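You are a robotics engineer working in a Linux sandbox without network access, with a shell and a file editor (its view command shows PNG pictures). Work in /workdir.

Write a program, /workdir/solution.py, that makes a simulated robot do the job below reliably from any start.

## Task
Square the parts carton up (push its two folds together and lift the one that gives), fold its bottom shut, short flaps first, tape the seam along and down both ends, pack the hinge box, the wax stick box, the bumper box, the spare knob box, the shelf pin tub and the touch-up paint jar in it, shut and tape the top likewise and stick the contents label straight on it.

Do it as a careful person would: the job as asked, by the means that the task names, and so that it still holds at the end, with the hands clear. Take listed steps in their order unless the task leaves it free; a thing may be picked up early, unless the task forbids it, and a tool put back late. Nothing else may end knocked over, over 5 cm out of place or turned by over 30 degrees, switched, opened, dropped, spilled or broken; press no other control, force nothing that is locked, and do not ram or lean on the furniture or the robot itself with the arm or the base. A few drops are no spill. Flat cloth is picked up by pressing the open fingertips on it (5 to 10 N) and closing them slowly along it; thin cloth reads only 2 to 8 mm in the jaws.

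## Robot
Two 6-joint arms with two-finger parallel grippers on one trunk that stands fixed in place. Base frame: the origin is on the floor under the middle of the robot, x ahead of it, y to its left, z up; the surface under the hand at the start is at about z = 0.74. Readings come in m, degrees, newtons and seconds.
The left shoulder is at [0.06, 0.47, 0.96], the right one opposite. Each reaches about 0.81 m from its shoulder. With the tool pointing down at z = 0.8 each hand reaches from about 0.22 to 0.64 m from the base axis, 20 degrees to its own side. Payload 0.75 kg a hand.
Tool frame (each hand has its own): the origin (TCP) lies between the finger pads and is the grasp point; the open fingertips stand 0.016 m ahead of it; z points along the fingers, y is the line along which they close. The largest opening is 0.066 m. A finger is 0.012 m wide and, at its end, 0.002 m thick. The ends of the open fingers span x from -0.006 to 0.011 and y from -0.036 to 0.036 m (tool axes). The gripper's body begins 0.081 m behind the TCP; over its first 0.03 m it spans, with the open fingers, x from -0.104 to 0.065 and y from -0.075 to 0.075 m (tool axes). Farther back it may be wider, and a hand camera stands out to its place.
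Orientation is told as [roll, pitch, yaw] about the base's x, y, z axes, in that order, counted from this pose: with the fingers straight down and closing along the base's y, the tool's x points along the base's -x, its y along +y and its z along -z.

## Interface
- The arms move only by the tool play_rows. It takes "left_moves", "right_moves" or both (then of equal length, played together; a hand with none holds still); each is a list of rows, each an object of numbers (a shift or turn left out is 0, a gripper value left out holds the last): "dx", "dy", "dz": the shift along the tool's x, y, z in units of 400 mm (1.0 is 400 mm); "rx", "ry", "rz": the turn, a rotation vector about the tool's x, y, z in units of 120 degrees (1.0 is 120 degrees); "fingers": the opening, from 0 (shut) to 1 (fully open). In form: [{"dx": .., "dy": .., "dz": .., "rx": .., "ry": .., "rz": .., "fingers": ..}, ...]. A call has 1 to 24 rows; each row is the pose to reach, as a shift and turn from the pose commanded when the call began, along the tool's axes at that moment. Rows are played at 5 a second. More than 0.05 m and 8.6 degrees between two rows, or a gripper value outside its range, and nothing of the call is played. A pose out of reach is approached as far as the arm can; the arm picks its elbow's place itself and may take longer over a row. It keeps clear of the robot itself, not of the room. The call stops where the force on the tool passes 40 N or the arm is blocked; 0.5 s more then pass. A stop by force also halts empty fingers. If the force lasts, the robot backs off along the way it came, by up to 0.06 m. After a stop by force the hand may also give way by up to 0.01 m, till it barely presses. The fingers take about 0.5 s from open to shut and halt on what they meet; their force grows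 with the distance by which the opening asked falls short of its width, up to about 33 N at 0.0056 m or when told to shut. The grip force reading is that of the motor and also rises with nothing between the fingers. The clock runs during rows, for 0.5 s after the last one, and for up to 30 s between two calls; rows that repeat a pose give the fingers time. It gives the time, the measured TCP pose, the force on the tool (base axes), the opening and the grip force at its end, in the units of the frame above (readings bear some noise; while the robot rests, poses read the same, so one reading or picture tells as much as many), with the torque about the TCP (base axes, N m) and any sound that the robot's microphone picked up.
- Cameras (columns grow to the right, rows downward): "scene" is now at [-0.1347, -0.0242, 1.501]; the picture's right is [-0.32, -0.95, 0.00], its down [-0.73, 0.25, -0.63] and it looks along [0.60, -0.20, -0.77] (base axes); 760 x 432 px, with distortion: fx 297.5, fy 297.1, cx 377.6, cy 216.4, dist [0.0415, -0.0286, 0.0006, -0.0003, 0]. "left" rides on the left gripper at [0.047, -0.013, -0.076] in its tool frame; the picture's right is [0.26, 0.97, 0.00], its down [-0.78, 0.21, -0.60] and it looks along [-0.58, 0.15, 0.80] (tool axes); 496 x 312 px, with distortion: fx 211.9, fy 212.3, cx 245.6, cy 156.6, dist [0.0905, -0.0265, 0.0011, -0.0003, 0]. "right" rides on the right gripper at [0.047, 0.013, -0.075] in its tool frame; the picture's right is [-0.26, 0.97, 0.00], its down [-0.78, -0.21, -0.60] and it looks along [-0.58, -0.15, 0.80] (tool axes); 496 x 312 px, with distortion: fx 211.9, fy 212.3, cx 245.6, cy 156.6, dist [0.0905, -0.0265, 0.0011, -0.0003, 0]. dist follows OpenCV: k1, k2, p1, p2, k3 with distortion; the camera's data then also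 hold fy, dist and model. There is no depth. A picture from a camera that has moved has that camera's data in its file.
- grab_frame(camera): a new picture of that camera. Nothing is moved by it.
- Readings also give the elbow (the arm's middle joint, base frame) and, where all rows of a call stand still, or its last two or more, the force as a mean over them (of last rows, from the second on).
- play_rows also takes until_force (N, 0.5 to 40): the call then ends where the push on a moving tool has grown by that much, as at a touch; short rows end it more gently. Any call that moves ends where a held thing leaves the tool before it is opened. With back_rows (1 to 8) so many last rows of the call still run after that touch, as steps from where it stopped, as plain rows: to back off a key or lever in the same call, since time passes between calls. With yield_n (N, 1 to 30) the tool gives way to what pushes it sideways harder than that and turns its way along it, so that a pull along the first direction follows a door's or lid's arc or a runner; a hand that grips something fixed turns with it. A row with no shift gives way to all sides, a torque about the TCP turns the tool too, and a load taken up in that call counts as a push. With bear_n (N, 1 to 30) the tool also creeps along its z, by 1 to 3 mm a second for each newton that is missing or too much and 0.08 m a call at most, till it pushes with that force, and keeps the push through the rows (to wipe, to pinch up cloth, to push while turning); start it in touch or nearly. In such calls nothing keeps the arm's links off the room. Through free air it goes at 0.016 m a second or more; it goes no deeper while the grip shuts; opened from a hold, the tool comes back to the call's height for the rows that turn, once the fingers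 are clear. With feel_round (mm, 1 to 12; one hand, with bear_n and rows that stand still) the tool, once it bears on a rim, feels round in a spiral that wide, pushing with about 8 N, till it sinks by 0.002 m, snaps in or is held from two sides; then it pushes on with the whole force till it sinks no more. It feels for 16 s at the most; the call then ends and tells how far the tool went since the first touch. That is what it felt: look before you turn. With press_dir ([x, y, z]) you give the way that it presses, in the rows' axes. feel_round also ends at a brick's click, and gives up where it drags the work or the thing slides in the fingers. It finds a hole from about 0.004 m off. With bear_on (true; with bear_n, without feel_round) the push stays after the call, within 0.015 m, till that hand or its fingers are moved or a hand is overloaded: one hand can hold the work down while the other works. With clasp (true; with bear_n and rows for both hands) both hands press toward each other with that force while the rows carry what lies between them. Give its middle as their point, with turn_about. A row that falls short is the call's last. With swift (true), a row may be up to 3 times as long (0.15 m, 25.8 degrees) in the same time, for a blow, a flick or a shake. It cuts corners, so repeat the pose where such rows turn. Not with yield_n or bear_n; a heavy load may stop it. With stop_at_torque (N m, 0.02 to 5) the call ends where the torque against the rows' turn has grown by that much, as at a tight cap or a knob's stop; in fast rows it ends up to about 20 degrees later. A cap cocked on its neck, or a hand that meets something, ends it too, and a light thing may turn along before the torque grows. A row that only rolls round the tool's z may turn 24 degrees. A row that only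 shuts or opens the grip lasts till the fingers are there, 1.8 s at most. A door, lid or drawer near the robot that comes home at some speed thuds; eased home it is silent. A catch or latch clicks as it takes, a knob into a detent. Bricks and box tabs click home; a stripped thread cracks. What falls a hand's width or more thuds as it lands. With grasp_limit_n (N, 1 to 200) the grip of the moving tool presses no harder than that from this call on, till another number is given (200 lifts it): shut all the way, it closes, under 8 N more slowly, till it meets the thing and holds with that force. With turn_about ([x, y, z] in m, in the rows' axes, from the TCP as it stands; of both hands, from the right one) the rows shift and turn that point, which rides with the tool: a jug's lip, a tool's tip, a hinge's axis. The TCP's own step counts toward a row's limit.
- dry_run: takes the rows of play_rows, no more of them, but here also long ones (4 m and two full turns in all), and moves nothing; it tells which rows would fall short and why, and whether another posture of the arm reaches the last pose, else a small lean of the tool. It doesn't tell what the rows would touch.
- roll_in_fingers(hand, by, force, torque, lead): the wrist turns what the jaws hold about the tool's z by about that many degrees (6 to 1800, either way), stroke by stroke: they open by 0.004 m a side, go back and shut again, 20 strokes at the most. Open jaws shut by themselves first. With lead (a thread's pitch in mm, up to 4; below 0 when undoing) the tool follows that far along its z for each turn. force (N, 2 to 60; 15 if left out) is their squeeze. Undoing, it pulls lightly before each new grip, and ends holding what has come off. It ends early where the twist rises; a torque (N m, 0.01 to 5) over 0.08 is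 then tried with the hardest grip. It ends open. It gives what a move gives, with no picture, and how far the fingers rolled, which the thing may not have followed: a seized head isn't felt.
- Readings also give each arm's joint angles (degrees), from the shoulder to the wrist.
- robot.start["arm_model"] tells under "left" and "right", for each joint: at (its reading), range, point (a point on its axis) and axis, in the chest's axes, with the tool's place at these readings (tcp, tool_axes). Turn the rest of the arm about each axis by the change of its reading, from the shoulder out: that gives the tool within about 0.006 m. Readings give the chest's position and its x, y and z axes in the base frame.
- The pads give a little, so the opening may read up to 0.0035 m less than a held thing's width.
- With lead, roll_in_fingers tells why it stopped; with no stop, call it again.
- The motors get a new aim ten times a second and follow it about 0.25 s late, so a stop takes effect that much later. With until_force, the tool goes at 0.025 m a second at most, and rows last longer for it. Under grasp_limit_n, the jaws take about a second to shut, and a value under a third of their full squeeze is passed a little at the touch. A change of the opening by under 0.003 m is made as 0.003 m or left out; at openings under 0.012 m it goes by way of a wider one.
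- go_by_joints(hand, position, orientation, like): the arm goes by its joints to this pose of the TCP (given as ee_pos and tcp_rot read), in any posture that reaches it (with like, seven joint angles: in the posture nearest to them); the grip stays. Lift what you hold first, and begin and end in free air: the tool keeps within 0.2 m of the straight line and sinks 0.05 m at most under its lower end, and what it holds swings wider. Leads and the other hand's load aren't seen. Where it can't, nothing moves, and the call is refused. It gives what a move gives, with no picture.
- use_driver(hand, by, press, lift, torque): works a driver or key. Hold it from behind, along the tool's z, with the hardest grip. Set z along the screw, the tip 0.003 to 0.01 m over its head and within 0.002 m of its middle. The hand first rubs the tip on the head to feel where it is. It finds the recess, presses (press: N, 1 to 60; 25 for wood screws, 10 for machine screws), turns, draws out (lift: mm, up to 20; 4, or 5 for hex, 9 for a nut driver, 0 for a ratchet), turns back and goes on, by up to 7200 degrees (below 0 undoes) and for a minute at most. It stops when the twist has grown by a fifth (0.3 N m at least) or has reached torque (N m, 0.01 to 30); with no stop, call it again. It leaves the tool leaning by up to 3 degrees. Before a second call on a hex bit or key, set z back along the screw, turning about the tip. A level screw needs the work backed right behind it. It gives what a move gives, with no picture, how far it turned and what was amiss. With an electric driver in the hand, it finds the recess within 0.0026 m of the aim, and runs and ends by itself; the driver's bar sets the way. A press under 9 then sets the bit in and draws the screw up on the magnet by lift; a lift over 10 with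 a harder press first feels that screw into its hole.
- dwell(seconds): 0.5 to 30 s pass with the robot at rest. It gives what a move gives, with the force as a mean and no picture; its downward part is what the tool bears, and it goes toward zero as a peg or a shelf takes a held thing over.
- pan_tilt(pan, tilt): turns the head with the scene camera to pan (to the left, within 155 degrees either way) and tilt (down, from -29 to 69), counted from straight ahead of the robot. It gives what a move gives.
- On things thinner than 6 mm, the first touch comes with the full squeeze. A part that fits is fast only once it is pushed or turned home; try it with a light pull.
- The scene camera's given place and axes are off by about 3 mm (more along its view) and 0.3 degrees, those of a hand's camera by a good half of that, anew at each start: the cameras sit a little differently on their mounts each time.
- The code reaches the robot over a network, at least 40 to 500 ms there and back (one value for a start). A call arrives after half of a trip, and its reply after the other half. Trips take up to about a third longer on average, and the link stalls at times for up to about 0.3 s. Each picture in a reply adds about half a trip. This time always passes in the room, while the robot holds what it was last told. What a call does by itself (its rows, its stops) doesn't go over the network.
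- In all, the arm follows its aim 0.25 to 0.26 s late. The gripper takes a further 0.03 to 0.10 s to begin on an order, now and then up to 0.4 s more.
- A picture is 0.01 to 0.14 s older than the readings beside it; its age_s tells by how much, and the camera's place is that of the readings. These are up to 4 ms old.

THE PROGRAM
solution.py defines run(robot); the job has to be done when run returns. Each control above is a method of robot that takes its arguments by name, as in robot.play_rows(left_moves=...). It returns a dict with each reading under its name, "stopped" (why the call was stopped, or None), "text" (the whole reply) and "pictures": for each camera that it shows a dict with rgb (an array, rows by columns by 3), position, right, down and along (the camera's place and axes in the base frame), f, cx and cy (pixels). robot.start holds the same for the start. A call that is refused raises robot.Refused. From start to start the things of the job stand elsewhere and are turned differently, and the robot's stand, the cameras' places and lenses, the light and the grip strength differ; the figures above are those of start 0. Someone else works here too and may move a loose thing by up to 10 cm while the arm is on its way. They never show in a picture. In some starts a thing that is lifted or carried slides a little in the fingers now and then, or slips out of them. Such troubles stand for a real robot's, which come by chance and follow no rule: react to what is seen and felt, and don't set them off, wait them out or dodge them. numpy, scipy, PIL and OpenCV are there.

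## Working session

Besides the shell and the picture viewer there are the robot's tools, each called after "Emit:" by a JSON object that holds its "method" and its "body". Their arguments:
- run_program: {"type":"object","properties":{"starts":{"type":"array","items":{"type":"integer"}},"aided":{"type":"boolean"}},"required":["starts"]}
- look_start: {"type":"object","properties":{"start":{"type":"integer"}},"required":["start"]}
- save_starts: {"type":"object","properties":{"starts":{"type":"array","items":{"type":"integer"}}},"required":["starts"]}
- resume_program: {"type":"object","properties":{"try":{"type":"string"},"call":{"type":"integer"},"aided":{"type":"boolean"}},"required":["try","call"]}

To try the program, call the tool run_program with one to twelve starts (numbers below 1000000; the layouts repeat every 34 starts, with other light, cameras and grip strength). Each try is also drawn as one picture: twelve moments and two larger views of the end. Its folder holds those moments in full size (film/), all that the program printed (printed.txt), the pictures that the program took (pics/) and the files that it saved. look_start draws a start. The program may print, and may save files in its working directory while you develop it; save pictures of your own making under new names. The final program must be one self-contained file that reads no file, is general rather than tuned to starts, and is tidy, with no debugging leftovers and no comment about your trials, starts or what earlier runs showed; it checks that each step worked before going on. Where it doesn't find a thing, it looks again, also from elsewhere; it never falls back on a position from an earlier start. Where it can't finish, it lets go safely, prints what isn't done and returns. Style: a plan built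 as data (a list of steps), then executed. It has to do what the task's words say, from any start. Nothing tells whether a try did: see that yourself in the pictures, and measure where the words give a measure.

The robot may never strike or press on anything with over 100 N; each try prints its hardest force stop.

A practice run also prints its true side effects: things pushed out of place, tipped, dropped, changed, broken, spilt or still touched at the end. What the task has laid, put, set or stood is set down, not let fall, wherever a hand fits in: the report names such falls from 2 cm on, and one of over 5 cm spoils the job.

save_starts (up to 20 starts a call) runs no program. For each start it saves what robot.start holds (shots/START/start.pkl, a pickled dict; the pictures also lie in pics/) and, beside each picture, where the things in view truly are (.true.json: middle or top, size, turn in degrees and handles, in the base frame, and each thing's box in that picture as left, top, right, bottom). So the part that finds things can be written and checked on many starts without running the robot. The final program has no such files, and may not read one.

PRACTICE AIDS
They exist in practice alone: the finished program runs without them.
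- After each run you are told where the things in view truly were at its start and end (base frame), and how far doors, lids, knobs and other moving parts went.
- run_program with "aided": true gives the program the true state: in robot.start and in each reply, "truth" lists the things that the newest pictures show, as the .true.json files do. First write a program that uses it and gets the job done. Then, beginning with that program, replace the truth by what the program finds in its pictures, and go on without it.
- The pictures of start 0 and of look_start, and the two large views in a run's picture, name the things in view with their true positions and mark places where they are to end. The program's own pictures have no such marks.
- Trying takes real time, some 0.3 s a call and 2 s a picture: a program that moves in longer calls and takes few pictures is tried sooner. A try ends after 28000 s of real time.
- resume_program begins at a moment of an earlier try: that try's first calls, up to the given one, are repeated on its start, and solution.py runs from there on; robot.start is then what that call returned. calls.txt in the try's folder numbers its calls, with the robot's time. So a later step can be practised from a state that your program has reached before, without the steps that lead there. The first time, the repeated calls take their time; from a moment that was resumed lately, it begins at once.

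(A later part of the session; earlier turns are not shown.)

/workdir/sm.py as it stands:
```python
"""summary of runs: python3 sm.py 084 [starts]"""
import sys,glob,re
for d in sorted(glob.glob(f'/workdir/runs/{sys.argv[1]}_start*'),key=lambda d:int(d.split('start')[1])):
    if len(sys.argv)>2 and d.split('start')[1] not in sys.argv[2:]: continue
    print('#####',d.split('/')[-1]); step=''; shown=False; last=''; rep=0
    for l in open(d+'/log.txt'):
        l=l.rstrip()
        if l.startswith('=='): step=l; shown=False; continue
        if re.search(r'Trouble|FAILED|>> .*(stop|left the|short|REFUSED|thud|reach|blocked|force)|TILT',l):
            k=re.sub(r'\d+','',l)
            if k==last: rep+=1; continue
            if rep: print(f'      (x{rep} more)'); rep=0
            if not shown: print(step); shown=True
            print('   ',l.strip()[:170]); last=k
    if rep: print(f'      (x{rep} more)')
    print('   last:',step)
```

Emit:
{"method": "run_program", "body": {"starts": [0,4,5,7,8,9,10,11,13,14,15,16], "aided": true}}

```text
start 0: the program ran to its end; ended at 583 s after 296 calls; force stops 0; side effects: none; picture: runs/085_start0/film.png
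truly, at the start (base frame, m): hinge box middle [0.308, 0.049, 0.76], turned 97.0 degrees; parts carton inside top [0.425, -0.26, 0.828], turned -90.0 degrees; wax stick box middle [0.345, -0.045, 0.751], turned -89.0 degrees; bumper box middle [0.424, 0.112, 0.75], turned 159.0 degrees; spare knob box middle [0.42, -0.045, 0.76], turned -89.0 degrees; shelf pin tub middle [0.502, 0.003, 0.757], turned 146.0 degrees; touch-up paint jar middle [0.414, 0.019, 0.761], turned -159.0 degrees; contents label middle [0.59, 0.005, 0.815], turned -90.0 degrees; parts carton front bottom flap middle [0.376, -0.26, 0.742], turned to 0.0 degrees (shut 90.0, open 0.0); parts carton left bottom flap middle [0.38, -0.225, 0.749], turned to 0.0 degrees (shut 90.0, open 0.0); parts carton back bottom flap middle [0.376, -0.43, 0.752], turned to 0.0 degrees (shut 90.0, open 0.0); parts carton left wall middle [0.47, -0.225, 0.749], turned to 2.0 degrees (shut 90.0, open 0.0); parts carton back wall middle [0.47, -0.43, 0.752], turned to 178.0 degrees (shut 90.0, open 0.0); parts carton left top flap middle [0.56, -0.225, 0.749], turned to 0.0 degrees (shut 90.0, open 0.0); parts carton front top flap middle [0.564, -0.26, 0.742], turned to 0.0 degrees (shut 90.0, open 0.0); parts carton back top flap middle [0.564, -0.43, 0.752], turned to 0.0 degrees (shut 90.0, open 0.0)
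truly, at the end (base frame, m): parts carton middle [0.386, -0.226, 0.742], turned -93.0 degrees; shelf pin tub middle [0.389, 0.595, 0.757], turned 166.0 degrees; contents label middle [0.59, 0.005, 0.815], turned -90.0 degrees; parts carton right bottom flap middle [0.285, -0.421, 0.773], turned to -0.0 degrees (shut 90.0, open 0.0); parts carton back bottom flap middle [0.284, -0.379, 0.808], turned to -0.0 degrees (shut 90.0, open 0.0); parts carton right wall middle [0.375, -0.426, 0.773], turned to 21.5 degrees (shut 90.0, open 0.0); red tape gun middle [0.494, -0.681, 0.769], turned 10.0 degrees; parts carton back wall middle [0.377, -0.384, 0.808], turned to 158.5 degrees (shut 90.0, open 0.0)
truly, parts that move: parts carton front bottom flap turns from 90 (shut) to 0 (open) degrees: 0 at the start, 0 to 0.2 on the way, 0.2 at the end; parts carton left bottom flap turns from 90 (shut) to 0 (open) degrees: 0 at the start, 0 to 0 on the way, 0 at the end; parts carton back bottom flap turns from 90 (shut) to 0 (open) degrees: 0 at the start, 0 to 0 on the way, -0 at the end; parts carton left wall turns from 90 (shut) to 0 (open) degrees: 2 at the start, 2 to 88.1 on the way, 21.5 at the end; parts carton back wall turns from 90 (shut) to 0 (open) degrees: 178 at the start, 91.9 to 178 on the way, 158.5 at the end; parts carton left top flap turns from 90 (shut) to 0 (open) degrees: 0 at the start, 0 to 0 on the way, 0 at the end; parts carton front top flap turns from 90 (shut) to 0 (open) degrees: 0 at the start, 0 to 0.1 on the way, 0.1 at the end; parts carton back top flap turns from 90 (shut) to 0 (open) degrees: 0 at the start, 0 to 0 on the way, 0 at the end
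FAILED square the carton up

start 4: the program ran to its end; ended at 1865 s after 805 calls; force stops 2, the hardest at 46 N; side effects: spares pins was dropped, not set down; shelf pin tub was let fall 8 cm into its place; picture: runs/085_start4/film.png
truly, at the start (base frame, m): parts carton middle [0.47, -0.31, 0.742], turned -90.0 degrees; hinge box middle [0.373, 0.029, 0.76], turned -73.0 degrees; parts carton inside top [0.425, -0.31, 0.828], turned -90.0 degrees; wax stick box middle [0.345, -0.095, 0.751], turned -89.0 degrees; bumper box middle [0.428, -0.076, 0.75], turned 118.0 degrees; spare knob box middle [0.573, -0.153, 0.76], turned -88.0 degrees; shelf pin tub middle [0.459, 0.076, 0.757], turned 95.0 degrees; touch-up paint jar middle [0.495, -0.095, 0.761], turned -90.0 degrees; contents label middle [0.59, -0.045, 0.815], turned -90.0 degrees; parts carton front bottom flap middle [0.376, -0.31, 0.742], turned to 0.0 degrees (shut 90.0, open 0.0); parts carton left bottom flap middle [0.38, -0.275, 0.749], turned to 0.0 degrees (shut 90.0, open 0.0); parts carton back bottom flap middle [0.376, -0.48, 0.752], turned to 0.0 degrees (shut 90.0, open 0.0); parts carton left wall middle [0.47, -0.275, 0.749], turned to 2.0 degrees (shut 90.0, open 0.0); parts carton back wall middle [0.47, -0.48, 0.752], turned to 178.0 degrees (shut 90.0, open 0.0); green light lead middle [0.396, 0.17, 0.743]; green plug middle [0.506, 0.122, 0.747], turned -90.0 degrees
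truly, at the end (base frame, m): parts carton middle [0.478, -0.077, 0.792], turned -68.0 degrees; hinge box middle [0.365, -0.127, 0.765], turned -67.0 degrees; parts carton inside top [0.397, -0.11, 0.748], turned -68.0 degrees; wax stick box middle [0.374, -0.039, 0.758], turned -67.0 degrees; bumper box middle [0.427, -0.194, 0.757], turned -67.0 degrees; spare knob box middle [0.364, -0.125, 0.805], turned 113.0 degrees; shelf pin tub middle [0.473, -0.141, 0.764], turned 5.0 degrees; touch-up paint jar middle [0.427, -0.081, 0.764], turned -158.0 degrees; contents label middle [0.59, -0.045, 0.815], turned -90.0 degrees; blue light lead middle [0.396, 0.355, 0.743]; blue plug middle [0.506, 0.307, 0.747], turned -90.0 degrees; red tape gun middle [0.492, -0.735, 0.769], turned 9.0 degrees; green plug middle [0.506, 0.218, 0.747], turned -90.0 degrees
truly, parts that move: parts carton front bottom flap turns from 90 (shut) to 0 (open) degrees: 0 at the start, 0 to 90.3 on the way, 90 at the end; parts carton left bottom flap turns from 90 (shut) to 0 (open) degrees: 0 at the start, 0 to 138.5 on the way, 89.7 at the end; parts carton back bottom flap turns from 90 (shut) to 0 (open) degrees: 0 at the start, 0 to 90.3 on the way, 90 at the end; parts carton left wall turns from 90 (shut) to 0 (open) degrees: 2 at the start, 2 to 135 on the way, 89.8 at the end; parts carton back wall turns from 90 (shut) to 0 (open) degrees: 178 at the start, 45 to 178 on the way, 90.2 at the end; parts carton left top flap turns from 90 (shut) to 0 (open) degrees: 0 at the start, 0 to 139.4 on the way, 84.6 at the end; parts carton back top flap turns from 90 (shut) to 0 (open) degrees: 0 at the start, -0.2 to 14.1 on the way, 1.1 at the end; parts carton right bottom flap turns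 from 90 (shut) to 0 (open) degrees: -0 at the start, -0 to 139.4 on the way, 89.7 at the end
FAILED fold the top shut, short flaps first

start 5: the program ran to its end; ended at 944 s after 376 calls; force stops 0; side effects: none; picture: runs/085_start5/film.png
truly, at the start (base frame, m): parts carton middle [0.435, -0.283, 0.742], turned -98.0 degrees; hinge box middle [0.349, 0.115, 0.76], turned 85.0 degrees; parts carton inside top [0.391, -0.276, 0.828], turned -98.0 degrees; wax stick box middle [0.358, -0.03, 0.751], turned 105.0 degrees; bumper box middle [0.633, 0.079, 0.75], turned 10.0 degrees; spare knob box middle [0.427, -0.01, 0.76], turned 77.0 degrees; shelf pin tub middle [0.508, 0.094, 0.757], turned 37.0 degrees; touch-up paint jar middle [0.442, 0.076, 0.761], turned 1.0 degrees; contents label middle [0.52, -0.04, 0.815], turned -107.0 degrees; parts carton left bottom flap middle [0.351, -0.235, 0.749], turned to 0.0 degrees (shut 90.0, open 0.0); parts carton front bottom flap middle [0.342, -0.269, 0.742], turned to 0.0 degrees (shut 90.0, open 0.0); parts carton left wall middle [0.44, -0.248, 0.749], turned to 2.0 degrees (shut 90.0, open 0.0); parts carton back bottom flap middle [0.318, -0.438, 0.752], turned to 0.0 degrees (shut 90.0, open 0.0); parts carton back wall middle [0.411, -0.451, 0.752], turned to 178.0 degrees (shut 90.0, open 0.0); parts carton left top flap middle [0.529, -0.261, 0.749], turned to 0.0 degrees (shut 90.0, open 0.0); green light lead middle [0.396, 0.22, 0.743]
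truly, at the end (base frame, m): bumper box middle [0.446, 0.316, 0.75], turned 0.0 degrees; contents label middle [0.52, -0.04, 0.815], turned -107.0 degrees; green light lead middle [0.396, 0.22, 0.743]; green plug middle [0.506, 0.268, 0.747], turned -90.0 degrees; parts carton right bottom flap middle [0.317, -0.473, 0.745], turned to -0.0 degrees (shut 90.0, open 0.0); parts carton back bottom flap middle [0.318, -0.438, 0.752], turned to 0.0 degrees (shut 90.0, open 0.0); parts carton back wall middle [0.411, -0.451, 0.752], turned to 178.0 degrees (shut 90.0, open 0.0)
truly, parts that move: parts carton left bottom flap turns from 90 (shut) to 0 (open) degrees: 0 at the start, 0 to 0 on the way, 0 at the end; parts carton front bottom flap turns from 90 (shut) to 0 (open) degrees: 0 at the start, 0 to 0 on the way, 0 at the end; parts carton left wall turns from 90 (shut) to 0 (open) degrees: 2 at the start, 2 to 2 on the way, 2 at the end; parts carton back bottom flap turns from 90 (shut) to 0 (open) degrees: 0 at the start, 0 to 0 on the way, 0 at the end; parts carton back wall turns from 90 (shut) to 0 (open) degrees: 178 at the start, 178 to 178 on the way, 178 at the end; parts carton left top flap turns from 90 (shut) to 0 (open) degrees: 0 at the start, 0 to 0 on the way, 0 at the end; parts carton front top flap turns from 90 (shut) to 0 (open) degrees: 0 at the start, 0 to 0 on the way, 0 at the end; parts carton back top flap turns from 90 (shut) to 0 (open) degrees: 0 at the start, 0 to 0 on the way, 0 at the end
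FAILED square the carton up

start 7: the program ran to its end; ended at 513 s after 237 calls; force stops 0; side effects: none; picture: runs/085_start7/film.png
truly, at the start (base frame, m): hinge box middle [0.346, 0.117, 0.76], turned -99.0 degrees; parts carton inside top [0.476, -0.187, 0.828], turned -102.0 degrees; wax stick box middle [0.365, 0.006, 0.751], turned -98.0 degrees; bumper box middle [0.516, 0.2, 0.75], turned 85.0 degrees; spare knob box middle [0.429, 0.208, 0.76], turned 62.0 degrees; shelf pin tub middle [0.509, 0.083, 0.757], turned -179.0 degrees; touch-up paint jar middle [0.46, 0.001, 0.761], turned -169.0 degrees; contents label middle [0.601, 0.053, 0.815], turned -88.0 degrees; parts carton front bottom flap middle [0.427, -0.177, 0.742], turned to 0.0 degrees (shut 90.0, open 0.0); parts carton left bottom flap middle [0.438, -0.143, 0.749], turned to 0.0 degrees (shut 90.0, open 0.0); parts carton back bottom flap middle [0.392, -0.343, 0.752], turned to 0.0 degrees (shut 90.0, open 0.0); parts carton left wall middle [0.526, -0.162, 0.749], turned to 2.0 degrees (shut 90.0, open 0.0); parts carton back wall middle [0.484, -0.362, 0.752], turned to 178.0 degrees (shut 90.0, open 0.0); parts carton left top flap middle [0.614, -0.18, 0.749], turned to 0.0 degrees (shut 90.0, open 0.0); parts carton front top flap middle [0.611, -0.215, 0.742], turned to 0.0 degrees (shut 90.0, open 0.0); parts carton back top flap middle [0.576, -0.382, 0.752], turned to 0.0 degrees (shut 90.0, open 0.0)
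truly, at the end (base frame, m): parts carton middle [0.519, -0.196, 0.742], turned -102.0 degrees; shelf pin tub middle [0.478, 0.319, 0.757], turned -179.0 degrees; touch-up paint jar middle [0.46, 0.001, 0.761], turned -169.0 degrees; contents label middle [0.601, 0.053, 0.815], turned -88.0 degrees; green plug middle [0.506, 0.272, 0.747], turned -90.0 degrees; red tape gun middle [0.52, -0.565, 0.769], turned -1.0 degrees
truly, parts that move: parts carton front bottom flap turns from 90 (shut) to 0 (open) degrees: 0 at the start, 0 to 0 on the way, 0 at the end; parts carton left bottom flap turns from 90 (shut) to 0 (open) degrees: 0 at the start, 0 to 0 on the way, 0 at the end; parts carton back bottom flap turns from 90 (shut) to 0 (open) degrees: 0 at the start, 0 to 0 on the way, 0 at the end; parts carton left wall turns from 90 (shut) to 0 (open) degrees: 2 at the start, 2 to 2 on the way, 2 at the end; parts carton back wall turns from 90 (shut) to 0 (open) degrees: 178 at the start, 178 to 178 on the way, 178 at the end; parts carton left top flap turns from 90 (shut) to 0 (open) degrees: 0 at the start, 0 to 0 on the way, 0 at the end; parts carton front top flap turns from 90 (shut) to 0 (open) degrees: 0 at the start, 0 to 0 on the way, 0 at the end; parts carton back top flap turns from 90 (shut) to 0 (open) degrees: 0 at the start, 0 to 0 on the way, 0 at the end
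FAILED set the items aside

start 8: the program ran to its end; ended at 712 s after 304 calls; force stops 0; side effects: none; picture: runs/085_start8/film.png
truly, at the start (base frame, m): parts carton middle [0.47, -0.273, 0.742], turned -86.0 degrees; hinge box middle [0.337, 0.099, 0.76], turned -103.0 degrees; parts carton inside top [0.426, -0.276, 0.828], turned -86.0 degrees; wax stick box middle [0.423, 0.046, 0.751], turned -98.0 degrees; bumper box middle [0.395, -0.06, 0.75], turned 162.0 degrees; spare knob box middle [0.575, 0.13, 0.76], turned 103.0 degrees; shelf pin tub middle [0.615, -0.109, 0.757], turned -103.0 degrees; touch-up paint jar middle [0.511, -0.063, 0.761], turned -72.0 degrees; contents label middle [0.594, 0.014, 0.815], turned -86.0 degrees; parts carton left bottom flap middle [0.378, -0.244, 0.749], turned to 0.0 degrees (shut 90.0, open 0.0); parts carton left wall middle [0.468, -0.238, 0.749], turned to 2.0 degrees (shut 90.0, open 0.0); parts carton front bottom flap middle [0.377, -0.279, 0.742], turned to 0.0 degrees (shut 90.0, open 0.0); parts carton left top flap middle [0.558, -0.231, 0.749], turned to 0.0 degrees (shut 90.0, open 0.0); parts carton front top flap middle [0.564, -0.266, 0.742], turned to 0.0 degrees (shut 90.0, open 0.0); parts carton back bottom flap middle [0.388, -0.448, 0.752], turned to 0.0 degrees (shut 90.0, open 0.0); parts carton back wall middle [0.482, -0.442, 0.752], turned to 178.0 degrees (shut 90.0, open 0.0)
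truly, at the end (base frame, m): parts carton middle [0.389, -0.228, 0.742], turned -87.0 degrees; shelf pin tub middle [0.429, 0.314, 0.757], turned -123.0 degrees; contents label middle [0.594, 0.014, 0.815], turned -86.0 degrees; blue plug middle [0.506, 0.357, 0.747], turned -90.0 degrees; green light lead middle [0.396, 0.22, 0.743]; parts carton back bottom flap middle [0.304, -0.39, 0.811], turned to 0.0 degrees (shut 90.0, open 0.0); parts carton right bottom flap middle [0.311, -0.432, 0.775], turned to -0.0 degrees (shut 90.0, open 0.0); green plug middle [0.506, 0.268, 0.747], turned -90.0 degrees; red tape gun middle [0.483, -0.643, 0.769], turned 25.0 degrees; parts carton back wall middle [0.398, -0.384, 0.811], turned to 157.4 degrees (shut 90.0, open 0.0); parts carton right wall middle [0.401, -0.427, 0.775], turned to 22.6 degrees (shut 90.0, open 0.0)
truly, parts that move: parts carton left bottom flap turns from 90 (shut) to 0 (open) degrees: 0 at the start, 0 to 0 on the way, 0 at the end; parts carton left wall turns from 90 (shut) to 0 (open) degrees: 2 at the start, 2 to 87.5 on the way, 22.6 at the end; parts carton front bottom flap turns from 90 (shut) to 0 (open) degrees: 0 at the start, 0 to 0.1 on the way, 0.1 at the end; parts carton left top flap turns from 90 (shut) to 0 (open) degrees: 0 at the start, 0 to 0 on the way, 0 at the end; parts carton front top flap turns from 90 (shut) to 0 (open) degrees: 0 at the start, 0 to 0.2 on the way, 0.2 at the end; parts carton back bottom flap turns from 90 (shut) to 0 (open) degrees: 0 at the start, 0 to 0 on the way, 0 at the end; parts carton back wall turns from 90 (shut) to 0 (open) degrees: 178 at the start, 92.5 to 178 on the way, 157.4 at the end; parts carton right bottom flap turns from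 90 (shut) to 0 (open) degrees: -0 at the start, -0 to -0 on the way, -0 at the end
FAILED square the carton up

start 9: the program ran to its end; ended at 419 s after 205 calls; force stops 0; side effects: none; picture: runs/085_start9/film.png
truly, at the start (base frame, m): parts carton middle [0.467, -0.19, 0.742], turned -64.0 degrees; hinge box middle [0.395, 0.152, 0.76], turned 113.0 degrees; parts carton inside top [0.427, -0.209, 0.828], turned -64.0 degrees; wax stick box middle [0.366, 0.036, 0.751], turned -116.0 degrees; bumper box middle [0.518, 0.173, 0.75], turned 123.0 degrees; spare knob box middle [0.445, -0.003, 0.76], turned -128.0 degrees; shelf pin tub middle [0.599, 0.261, 0.757], turned 0.0 degrees; touch-up paint jar middle [0.521, 0.08, 0.761], turned 71.0 degrees; contents label middle [0.641, 0.088, 0.815], turned -102.0 degrees; parts carton left bottom flap middle [0.371, -0.198, 0.749], turned to 0.0 degrees (shut 90.0, open 0.0); green light lead middle [0.396, 0.32, 0.743]; parts carton front bottom flap middle [0.383, -0.231, 0.742], turned to 0.0 degrees (shut 90.0, open 0.0); green plug middle [0.506, 0.272, 0.747], turned -90.0 degrees; parts carton left wall middle [0.452, -0.158, 0.749], turned to 2.0 degrees (shut 90.0, open 0.0); parts carton left top flap middle [0.533, -0.119, 0.749], turned to 0.0 degrees (shut 90.0, open 0.0); green plug middle [0.506, 0.368, 0.747], turned -90.0 degrees
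truly, at the end (base frame, m): parts carton middle [0.467, -0.19, 0.742], turned -64.0 degrees; spare knob box middle [0.431, 0.407, 0.76], turned -91.0 degrees; contents label middle [0.641, 0.088, 0.815], turned -102.0 degrees; red tape gun middle [0.476, -0.575, 0.769], turned 1.0 degrees
truly, parts that move: parts carton left bottom flap turns from 90 (shut) to 0 (open) degrees: 0 at the start, 0 to 0 on the way, 0 at the end; parts carton front bottom flap turns from 90 (shut) to 0 (open) degrees: 0 at the start, 0 to 0 on the way, 0 at the end; parts carton left wall turns from 90 (shut) to 0 (open) degrees: 2 at the start, 2 to 2 on the way, 2 at the end; parts carton left top flap turns from 90 (shut) to 0 (open) degrees: 0 at the start, 0 to 0 on the way, 0 at the end; parts carton front top flap turns from 90 (shut) to 0 (open) degrees: 0 at the start, 0 to 0 on the way, 0 at the end; parts carton back bottom flap turns from 90 (shut) to 0 (open) degrees: 0 at the start, 0 to 0 on the way, 0 at the end; parts carton back wall turns from 90 (shut) to 0 (open) degrees: 178 at the start, 178 to 178 on the way, 178 at the end; parts carton right bottom flap turns from 90 (shut) to 0 (open) degrees: -0 at the start, -0 to -0 on the way, -0 at the end
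FAILED set the items aside

start 10: the program ran to its end; ended at 1974 s after 883 calls; force stops 1, the hardest at 44 N; side effects: none; picture: runs/085_start10/film.png
truly, at the start (base frame, m): hinge box middle [0.344, 0.085, 0.76], turned 4.0 degrees; parts carton inside top [0.425, -0.266, 0.828], turned -88.0 degrees; wax stick box middle [0.372, -0.034, 0.751], turned -158.0 degrees; bumper box middle [0.448, 0.083, 0.75], turned -178.0 degrees; spare knob box middle [0.451, -0.104, 0.76], turned 12.0 degrees; shelf pin tub middle [0.531, 0.049, 0.757], turned -150.0 degrees; touch-up paint jar middle [0.479, -0.028, 0.761], turned 178.0 degrees; contents label middle [0.628, 0.045, 0.815], turned -108.0 degrees; parts carton back bottom flap middle [0.381, -0.437, 0.752], turned to 0.0 degrees (shut 90.0, open 0.0); parts carton back wall middle [0.475, -0.434, 0.752], turned to 178.0 degrees (shut 90.0, open 0.0); parts carton front bottom flap middle [0.376, -0.267, 0.742], turned to 0.0 degrees (shut 90.0, open 0.0); parts carton left bottom flap middle [0.379, -0.232, 0.749], turned to 0.0 degrees (shut 90.0, open 0.0); parts carton left wall middle [0.469, -0.229, 0.749], turned to 2.0 degrees (shut 90.0, open 0.0); parts carton back top flap middle [0.569, -0.432, 0.752], turned to 0.0 degrees (shut 90.0, open 0.0); parts carton front top flap middle [0.564, -0.262, 0.742], turned to 0.0 degrees (shut 90.0, open 0.0); parts carton left top flap middle [0.559, -0.227, 0.749], turned to 0.0 degrees (shut 90.0, open 0.0)
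truly, at the end (base frame, m): contents label middle [0.443, -0.105, 0.845], turned -154.0 degrees; red tape gun middle [0.482, -0.634, 0.769], turned 21.0 degrees
truly, parts that move: parts carton back bottom flap turns from 90 (shut) to 0 (open) degrees: 0 at the start, 0 to 90.3 on the way, 90 at the end; parts carton back wall turns from 90 (shut) to 0 (open) degrees: 178 at the start, 45 to 178 on the way, 90.2 at the end; parts carton front bottom flap turns from 90 (shut) to 0 (open) degrees: 0 at the start, 0 to 90.3 on the way, 90 at the end; parts carton left bottom flap turns from 90 (shut) to 0 (open) degrees: 0 at the start, 0 to 138.9 on the way, 89.7 at the end; parts carton left wall turns from 90 (shut) to 0 (open) degrees: 2 at the start, 2 to 135 on the way, 89.8 at the end; parts carton back top flap turns from 90 (shut) to 0 (open) degrees: 0 at the start, 0 to 90.3 on the way, 89.8 at the end; parts carton front top flap turns from 90 (shut) to 0 (open) degrees: 0 at the start, -3 to 90.3 on the way, 90.3 at the end; parts carton left top flap turns from 90 (shut) to 0 (open) degrees: 0 at the start, 0 to 138.5 on the way, 90 at the end

start 11: the program ran to its end; ended at 449 s after 197 calls; force stops 0; side effects: none; picture: runs/085_start11/film.png
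truly, at the start (base frame, m): parts carton middle [0.463, -0.179, 0.742], turned -68.0 degrees; hinge box middle [0.357, 0.073, 0.76], turned -64.0 degrees; parts carton inside top [0.421, -0.196, 0.828], turned -68.0 degrees; wax stick box middle [0.376, -0.01, 0.751], turned -3.0 degrees; bumper box middle [0.404, 0.21, 0.75], turned 38.0 degrees; spare knob box middle [0.515, 0.104, 0.76], turned -21.0 degrees; shelf pin tub middle [0.588, 0.246, 0.757], turned -167.0 degrees; touch-up paint jar middle [0.52, 0.017, 0.761], turned 59.0 degrees; contents label middle [0.644, 0.086, 0.815], turned -108.0 degrees; parts carton left bottom flap middle [0.366, -0.18, 0.749], turned to 0.0 degrees (shut 90.0, open 0.0); parts carton front bottom flap middle [0.376, -0.214, 0.742], turned to 0.0 degrees (shut 90.0, open 0.0); parts carton left wall middle [0.449, -0.147, 0.749], turned to 2.0 degrees (shut 90.0, open 0.0); parts carton left top flap middle [0.533, -0.113, 0.749], turned to 0.0 degrees (shut 90.0, open 0.0); parts carton front top flap middle [0.55, -0.144, 0.742], turned to 0.0 degrees (shut 90.0, open 0.0); parts carton back bottom flap middle [0.44, -0.372, 0.752], turned to 0.0 degrees (shut 90.0, open 0.0); parts carton back wall middle [0.527, -0.336, 0.752], turned to 178.0 degrees (shut 90.0, open 0.0)
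truly, at the end (base frame, m): parts carton middle [0.463, -0.179, 0.742], turned -68.0 degrees; touch-up paint jar middle [0.538, 0.321, 0.761], turned 98.0 degrees; contents label middle [0.644, 0.086, 0.815], turned -108.0 degrees
truly, parts that move: parts carton left bottom flap turns from 90 (shut) to 0 (open) degrees: 0 at the start, 0 to 0 on the way, 0 at the end; parts carton front bottom flap turns from 90 (shut) to 0 (open) degrees: 0 at the start, 0 to 0 on the way, 0 at the end; parts carton left wall turns from 90 (shut) to 0 (open) degrees: 2 at the start, 2 to 2 on the way, 2 at the end; parts carton left top flap turns from 90 (shut) to 0 (open) degrees: 0 at the start, 0 to 0 on the way, 0 at the end; parts carton front top flap turns from 90 (shut) to 0 (open) degrees: 0 at the start, 0 to 0 on the way, 0 at the end; parts carton back bottom flap turns from 90 (shut) to 0 (open) degrees: 0 at the start, 0 to 0 on the way, 0 at the end; parts carton back wall turns from 90 (shut) to 0 (open) degrees: 178 at the start, 178 to 178 on the way, 178 at the end; parts carton back top flap turns from 90 (shut) to 0 (open) degrees: 0 at the start, 0 to 0 on the way, 0 at the end
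FAILED set the items aside

start 13: the program ran to its end; ended at 1826 s after 830 calls; force stops 0; side effects: none; picture: runs/085_start13/film.png
truly, at the start (base frame, m): parts carton middle [0.47, -0.26, 0.742], turned -90.0 degrees; hinge box middle [0.413, 0.051, 0.76], turned 120.0 degrees; parts carton inside top [0.425, -0.26, 0.828], turned -90.0 degrees; wax stick box middle [0.506, -0.045, 0.751], turned 69.0 degrees; bumper box middle [0.57, 0.107, 0.75], turned -22.0 degrees; spare knob box middle [0.314, -0.073, 0.76], turned -76.0 degrees; shelf pin tub middle [0.331, 0.132, 0.757], turned 42.0 degrees; touch-up paint jar middle [0.329, 0.069, 0.761], turned 92.0 degrees; contents label middle [0.59, 0.005, 0.815], turned -90.0 degrees; parts carton left bottom flap middle [0.38, -0.225, 0.749], turned to 0.0 degrees (shut 90.0, open 0.0); parts carton left wall middle [0.47, -0.225, 0.749], turned to 2.0 degrees (shut 90.0, open 0.0); parts carton front bottom flap middle [0.376, -0.26, 0.742], turned to 0.0 degrees (shut 90.0, open 0.0); green light lead middle [0.396, 0.22, 0.743]; green plug middle [0.506, 0.172, 0.747], turned -90.0 degrees; parts carton back bottom flap middle [0.376, -0.43, 0.752], turned to 0.0 degrees (shut 90.0, open 0.0); parts carton back wall middle [0.47, -0.43, 0.752], turned to 178.0 degrees (shut 90.0, open 0.0)
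truly, at the end (base frame, m): contents label middle [0.421, -0.109, 0.845], turned -157.0 degrees; red tape gun middle [0.494, -0.689, 0.769], turned 9.0 degrees
truly, parts that move: parts carton left bottom flap turns from 90 (shut) to 0 (open) degrees: 0 at the start, 0 to 138.4 on the way, 89.7 at the end; parts carton left wall turns from 90 (shut) to 0 (open) degrees: 2 at the start, 2 to 135 on the way, 89.8 at the end; parts carton front bottom flap turns from 90 (shut) to 0 (open) degrees: 0 at the start, 0 to 90.3 on the way, 90 at the end; parts carton back bottom flap turns from 90 (shut) to 0 (open) degrees: 0 at the start, 0 to 90.3 on the way, 90 at the end; parts carton back wall turns from 90 (shut) to 0 (open) degrees: 178 at the start, 45 to 178 on the way, 90.2 at the end; parts carton left top flap turns from 90 (shut) to 0 (open) degrees: 0 at the start, 0 to 138.4 on the way, 90 at the end; parts carton front top flap turns from 90 (shut) to 0 (open) degrees: 0 at the start, -1.7 to 90.3 on the way, 90.3 at the end; parts carton back top flap turns from 90 (shut) to 0 (open) degrees: 0 at the start, 0 to 90.3 on the way, 89.7 at the end

start 14: the program ran to its end; ended at 506 s after 203 calls; force stops 0; side effects: none; picture: runs/085_start14/film.png
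truly, at the start (base frame, m): parts carton middle [0.436, -0.301, 0.742], turned -95.0 degrees; hinge box middle [0.417, 0.049, 0.76], turned -104.0 degrees; parts carton inside top [0.391, -0.297, 0.828], turned -95.0 degrees; wax stick box middle [0.515, -0.062, 0.751], turned 160.0 degrees; bumper box middle [0.374, 0.136, 0.75], turned -6.0 degrees; spare knob box middle [0.42, -0.045, 0.76], turned -89.0 degrees; shelf pin tub middle [0.336, 0.02, 0.757], turned -44.0 degrees; touch-up paint jar middle [0.506, 0.038, 0.761], turned -109.0 degrees; contents label middle [0.588, 0.047, 0.815], turned -94.0 degrees; parts carton left wall middle [0.439, -0.266, 0.749], turned to 2.0 degrees (shut 90.0, open 0.0); parts carton left bottom flap middle [0.349, -0.258, 0.749], turned to 0.0 degrees (shut 90.0, open 0.0); parts carton front bottom flap middle [0.342, -0.293, 0.742], turned to 0.0 degrees (shut 90.0, open 0.0); parts carton left top flap middle [0.528, -0.273, 0.749], turned to 0.0 degrees (shut 90.0, open 0.0); parts carton front top flap middle [0.529, -0.309, 0.742], turned to 0.0 degrees (shut 90.0, open 0.0); parts carton back wall middle [0.421, -0.47, 0.752], turned to 178.0 degrees (shut 90.0, open 0.0); parts carton back bottom flap middle [0.328, -0.462, 0.752], turned to 0.0 degrees (shut 90.0, open 0.0)
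truly, at the end (base frame, m): hinge box middle [0.417, 0.049, 0.76], turned -104.0 degrees; parts carton inside top [0.391, -0.297, 0.828], turned -95.0 degrees; wax stick box middle [0.515, -0.062, 0.751], turned 160.0 degrees; spare knob box middle [0.42, -0.045, 0.76], turned -89.0 degrees; shelf pin tub middle [0.339, 0.498, 0.757], turned -44.0 degrees; touch-up paint jar middle [0.506, 0.038, 0.761], turned -109.0 degrees; contents label middle [0.588, 0.047, 0.815], turned -94.0 degrees; blue plug middle [0.506, 0.357, 0.747], turned -90.0 degrees; parts carton right bottom flap middle [0.329, -0.497, 0.745], turned to -0.0 degrees (shut 90.0, open 0.0); parts carton back bottom flap middle [0.328, -0.462, 0.752], turned to 0.0 degrees (shut 90.0, open 0.0); green light lead middle [0.396, 0.22, 0.743]; green plug middle [0.506, 0.268, 0.747], turned -90.0 degrees; parts carton back wall middle [0.421, -0.47, 0.752], turned to 178.0 degrees (shut 90.0, open 0.0)
truly, parts that move: parts carton left wall turns from 90 (shut) to 0 (open) degrees: 2 at the start, 2 to 2 on the way, 2 at the end; parts carton left bottom flap turns from 90 (shut) to 0 (open) degrees: 0 at the start, 0 to 0 on the way, 0 at the end; parts carton front bottom flap turns from 90 (shut) to 0 (open) degrees: 0 at the start, 0 to 0 on the way, 0 at the end; parts carton left top flap turns from 90 (shut) to 0 (open) degrees: 0 at the start, 0 to 0 on the way, 0 at the end; parts carton front top flap turns from 90 (shut) to 0 (open) degrees: 0 at the start, 0 to 0 on the way, 0 at the end; parts carton back wall turns from 90 (shut) to 0 (open) degrees: 178 at the start, 178 to 178 on the way, 178 at the end; parts carton back bottom flap turns from 90 (shut) to 0 (open) degrees: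 0 at the start, 0 to 0 on the way, 0 at the end; parts carton back top flap turns from 90 (shut) to 0 (open) degrees: 0 at the start, 0 to 0 on the way, 0 at the end
FAILED set the items aside

start 15: the program ran to its end; ended at 495 s after 224 calls; force stops 0; side effects: none; picture: runs/085_start15/film.png
truly, at the start (base frame, m): hinge box middle [0.379, 0.114, 0.76], turned 133.0 degrees; parts carton inside top [0.425, -0.16, 0.828], turned -90.0 degrees; wax stick box middle [0.493, -0.005, 0.751], turned 171.0 degrees; bumper box middle [0.37, 0.013, 0.75], turned 65.0 degrees; spare knob box middle [0.463, 0.06, 0.76], turned 94.0 degrees; shelf pin tub middle [0.425, 0.228, 0.757], turned -176.0 degrees; touch-up paint jar middle [0.581, 0.202, 0.761], turned 87.0 degrees; contents label middle [0.59, 0.105, 0.815], turned -90.0 degrees; parts carton front bottom flap middle [0.376, -0.16, 0.742], turned to 0.0 degrees (shut 90.0, open 0.0); parts carton left bottom flap middle [0.38, -0.125, 0.749], turned to 0.0 degrees (shut 90.0, open 0.0); parts carton left wall middle [0.47, -0.125, 0.749], turned to 2.0 degrees (shut 90.0, open 0.0); parts carton back bottom flap middle [0.376, -0.33, 0.752], turned to 0.0 degrees (shut 90.0, open 0.0); parts carton back wall middle [0.47, -0.33, 0.752], turned to 178.0 degrees (shut 90.0, open 0.0); parts carton left top flap middle [0.56, -0.125, 0.749], turned to 0.0 degrees (shut 90.0, open 0.0); parts carton front top flap middle [0.564, -0.16, 0.742], turned to 0.0 degrees (shut 90.0, open 0.0); parts carton back top flap middle [0.564, -0.33, 0.752], turned to 0.0 degrees (shut 90.0, open 0.0)
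truly, at the end (base frame, m): parts carton middle [0.47, -0.16, 0.742], turned -90.0 degrees; hinge box middle [0.473, 0.32, 0.76], turned -180.0 degrees; wax stick box middle [0.458, 0.411, 0.751], turned 180.0 degrees; touch-up paint jar middle [0.581, 0.202, 0.761], turned 87.0 degrees; contents label middle [0.59, 0.105, 0.815], turned -90.0 degrees; green light lead middle [0.396, 0.32, 0.743]; green plug middle [0.506, 0.272, 0.747], turned -90.0 degrees; red tape gun middle [0.494, -0.581, 0.769], turned 10.0 degrees
truly, parts that move: parts carton front bottom flap turns from 90 (shut) to 0 (open) degrees: 0 at the start, 0 to 0 on the way, 0 at the end; parts carton left bottom flap turns from 90 (shut) to 0 (open) degrees: 0 at the start, 0 to 0 on the way, 0 at the end; parts carton left wall turns from 90 (shut) to 0 (open) degrees: 2 at the start, 2 to 2 on the way, 2 at the end; parts carton back bottom flap turns from 90 (shut) to 0 (open) degrees: 0 at the start, 0 to 0 on the way, 0 at the end; parts carton back wall turns from 90 (shut) to 0 (open) degrees: 178 at the start, 178 to 178 on the way, 178 at the end; parts carton left top flap turns from 90 (shut) to 0 (open) degrees: 0 at the start, 0 to 0 on the way, 0 at the end; parts carton front top flap turns from 90 (shut) to 0 (open) degrees: 0 at the start, 0 to 0 on the way, 0 at the end; parts carton back top flap turns from 90 (shut) to 0 (open) degrees: 0 at the start, 0 to 0 on the way, 0 at the end
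FAILED set the items aside

start 16: the program ran to its end; ended at 1525 s after 816 calls; force stops 0; side effects: none; picture: runs/085_start16/film.png
truly, at the start (base frame, m): parts carton middle [0.457, -0.281, 0.742], turned -77.0 degrees; hinge box middle [0.361, 0.038, 0.76], turned -163.0 degrees; parts carton inside top [0.413, -0.291, 0.828], turned -77.0 degrees; wax stick box middle [0.367, -0.052, 0.751], turned 31.0 degrees; bumper box middle [0.598, 0.129, 0.75], turned 101.0 degrees; spare knob box middle [0.467, -0.089, 0.76], turned 107.0 degrees; shelf pin tub middle [0.449, 0.09, 0.757], turned 166.0 degrees; touch-up paint jar middle [0.472, 0.001, 0.761], turned 154.0 degrees; contents label middle [0.563, 0.01, 0.815], turned -89.0 degrees; parts carton left bottom flap middle [0.361, -0.266, 0.749], turned to 0.0 degrees (shut 90.0, open 0.0); parts carton front bottom flap middle [0.365, -0.301, 0.742], turned to 0.0 degrees (shut 90.0, open 0.0); parts carton left wall middle [0.449, -0.247, 0.749], turned to 2.0 degrees (shut 90.0, open 0.0); parts carton back bottom flap middle [0.402, -0.467, 0.752], turned to 0.0 degrees (shut 90.0, open 0.0); parts carton back wall middle [0.494, -0.447, 0.752], turned to 178.0 degrees (shut 90.0, open 0.0); green light lead middle [0.396, 0.22, 0.743]; parts carton left top flap middle [0.537, -0.227, 0.749], turned to 0.0 degrees (shut 90.0, open 0.0)
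truly, at the end (base frame, m): parts carton middle [0.482, -0.068, 0.792], turned -64.0 degrees; contents label middle [0.445, -0.089, 0.845], turned -153.0 degrees; red tape gun middle [0.495, -0.669, 0.769], turned 12.0 degrees
truly, parts that move: parts carton left bottom flap turns from 90 (shut) to 0 (open) degrees: 0 at the start, 0 to 138.5 on the way, 89.7 at the end; parts carton front bottom flap turns from 90 (shut) to 0 (open) degrees: 0 at the start, 0 to 90.3 on the way, 90 at the end; parts carton left wall turns from 90 (shut) to 0 (open) degrees: 2 at the start, 2 to 135 on the way, 89.8 at the end; parts carton back bottom flap turns from 90 (shut) to 0 (open) degrees: 0 at the start, 0 to 90.3 on the way, 90 at the end; parts carton back wall turns from 90 (shut) to 0 (open) degrees: 178 at the start, 45 to 178 on the way, 90.2 at the end; parts carton left top flap turns from 90 (shut) to 0 (open) degrees: 0 at the start, 0 to 138.8 on the way, 90 at the end; parts carton front top flap turns from 90 (shut) to 0 (open) degrees: 0 at the start, -0.6 to 90.3 on the way, 90.3 at the end; parts carton right bottom flap turns from 90 (shut) to 0 (open) degrees: -0 at the start, -0 to 139.4 on the way, 89.7 at the end
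```

```bash
cd /workdir && python3 sm.py 085
```

```text
##### 085_start0
== 4 set the items aside t=211 real 308
    Trouble: the fingers missed the touch-up paint jar
== 7 set the items aside t=340 real 434
    >> REFUSED 197 go_by_joints it found no way there; nothing moved [-20.  12.   0. 130.  65.  12. -88.] [ -4.  24. 107. -98.  -7. 107.]
== 8 square the carton up t=380 real 463
    Trouble: cannot find the carton lying on its side
    Trouble: cannot find the flat carton
      (x2 more)
    FAILED 8
   last: == 8 square the carton up t=380 real 463
##### 085_start4
== 17 pack the shelf pin tub t=1301 real 1136
    >> 593 ['stopped in row 3 (left hand): the force on the tool passed its limit at 41 N (the readings are from after the stop); the commanded pose is now the mea']
      (x1 more)
== 19 fold the top shut, short flaps first t=1429 real 1212
    Trouble: the long flaps jam
      (x3 more)
    FAILED 19
   last: == 19 fold the top shut, short flaps first t=1429 real 1212
##### 085_start5
== 8 square the carton up t=435 real 501
    Trouble: the flat carton does not slide to its place
      (x3 more)
    FAILED 8
   last: == 8 square the carton up t=435 real 501
##### 085_start7
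== 6 set the items aside t=272 real 363
    Trouble: the fingers missed the touch-up paint jar
      (x4 more)
    FAILED 6
   last: == 6 set the items aside t=272 real 363
##### 085_start8
== 5 set the items aside t=280 real 334
    >> REFUSED 140 go_by_joints it found no way there; nothing moved [-17.  12.   0. 128.  68.   7. -82.] [ -9.  21. 106. -97. -13.  95.]
== 8 square the carton up t=475 real 494
    Trouble: cannot find the carton lying on its side
    Trouble: cannot find the flat carton
      (x2 more)
    FAILED 8
   last: == 8 square the carton up t=475 real 494
##### 085_start9
== 7 set the items aside t=308 real 406
    Trouble: the right hand finds no grip on the wax stick box
      (x4 more)
    FAILED 7
   last: == 7 set the items aside t=308 real 406
##### 085_start10
== 17 pack the shelf pin tub t=1311 real 1148
    >> 606 ['stopped in row 3 (left hand): the force on the tool passed its limit at 44 N (the readings are from after the stop); the commanded pose is now the mea']
    #616 see shelf pin tub [-3.  5.] 0 TILT 9 [0.8  0.78]
   last: == 21 stick the label on t=1868 real 1497
##### 085_start11
== 7 set the items aside t=329 real 396
    Trouble: the right hand finds no grip on the wax stick box
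      (x4 more)
    FAILED 7
   last: == 7 set the items aside t=329 real 396
##### 085_start13
== 17 pack the shelf pin tub t=1234 real 1092
    #582 see shelf pin tub [-4.  0.] 0 TILT 10 [0.65 0.83]
   last: == 21 stick the label on t=1709 real 1395
##### 085_start14
== 1 find the things t=112 real 76
    Trouble: cannot find the touch-up paint jar
      (x2 more)
== 4 set the items aside t=332 real 542
    Trouble: the left hand finds no grip on the touch-up paint jar
      (x4 more)
    FAILED 4
   last: == 4 set the items aside t=332 real 542
##### 085_start15
== 7 set the items aside t=341 real 414
    Trouble: the right hand finds no grip on the touch-up paint jar
      (x4 more)
    FAILED 7
   last: == 7 set the items aside t=341 real 414
##### 085_start16
== 17 pack the shelf pin tub t=1048 real 1002
    #581 see shelf pin tub [-5.  2.] 0 TILT 8 [0.7  0.77]
   last: == 21 stick the label on t=1434 real 1280
```

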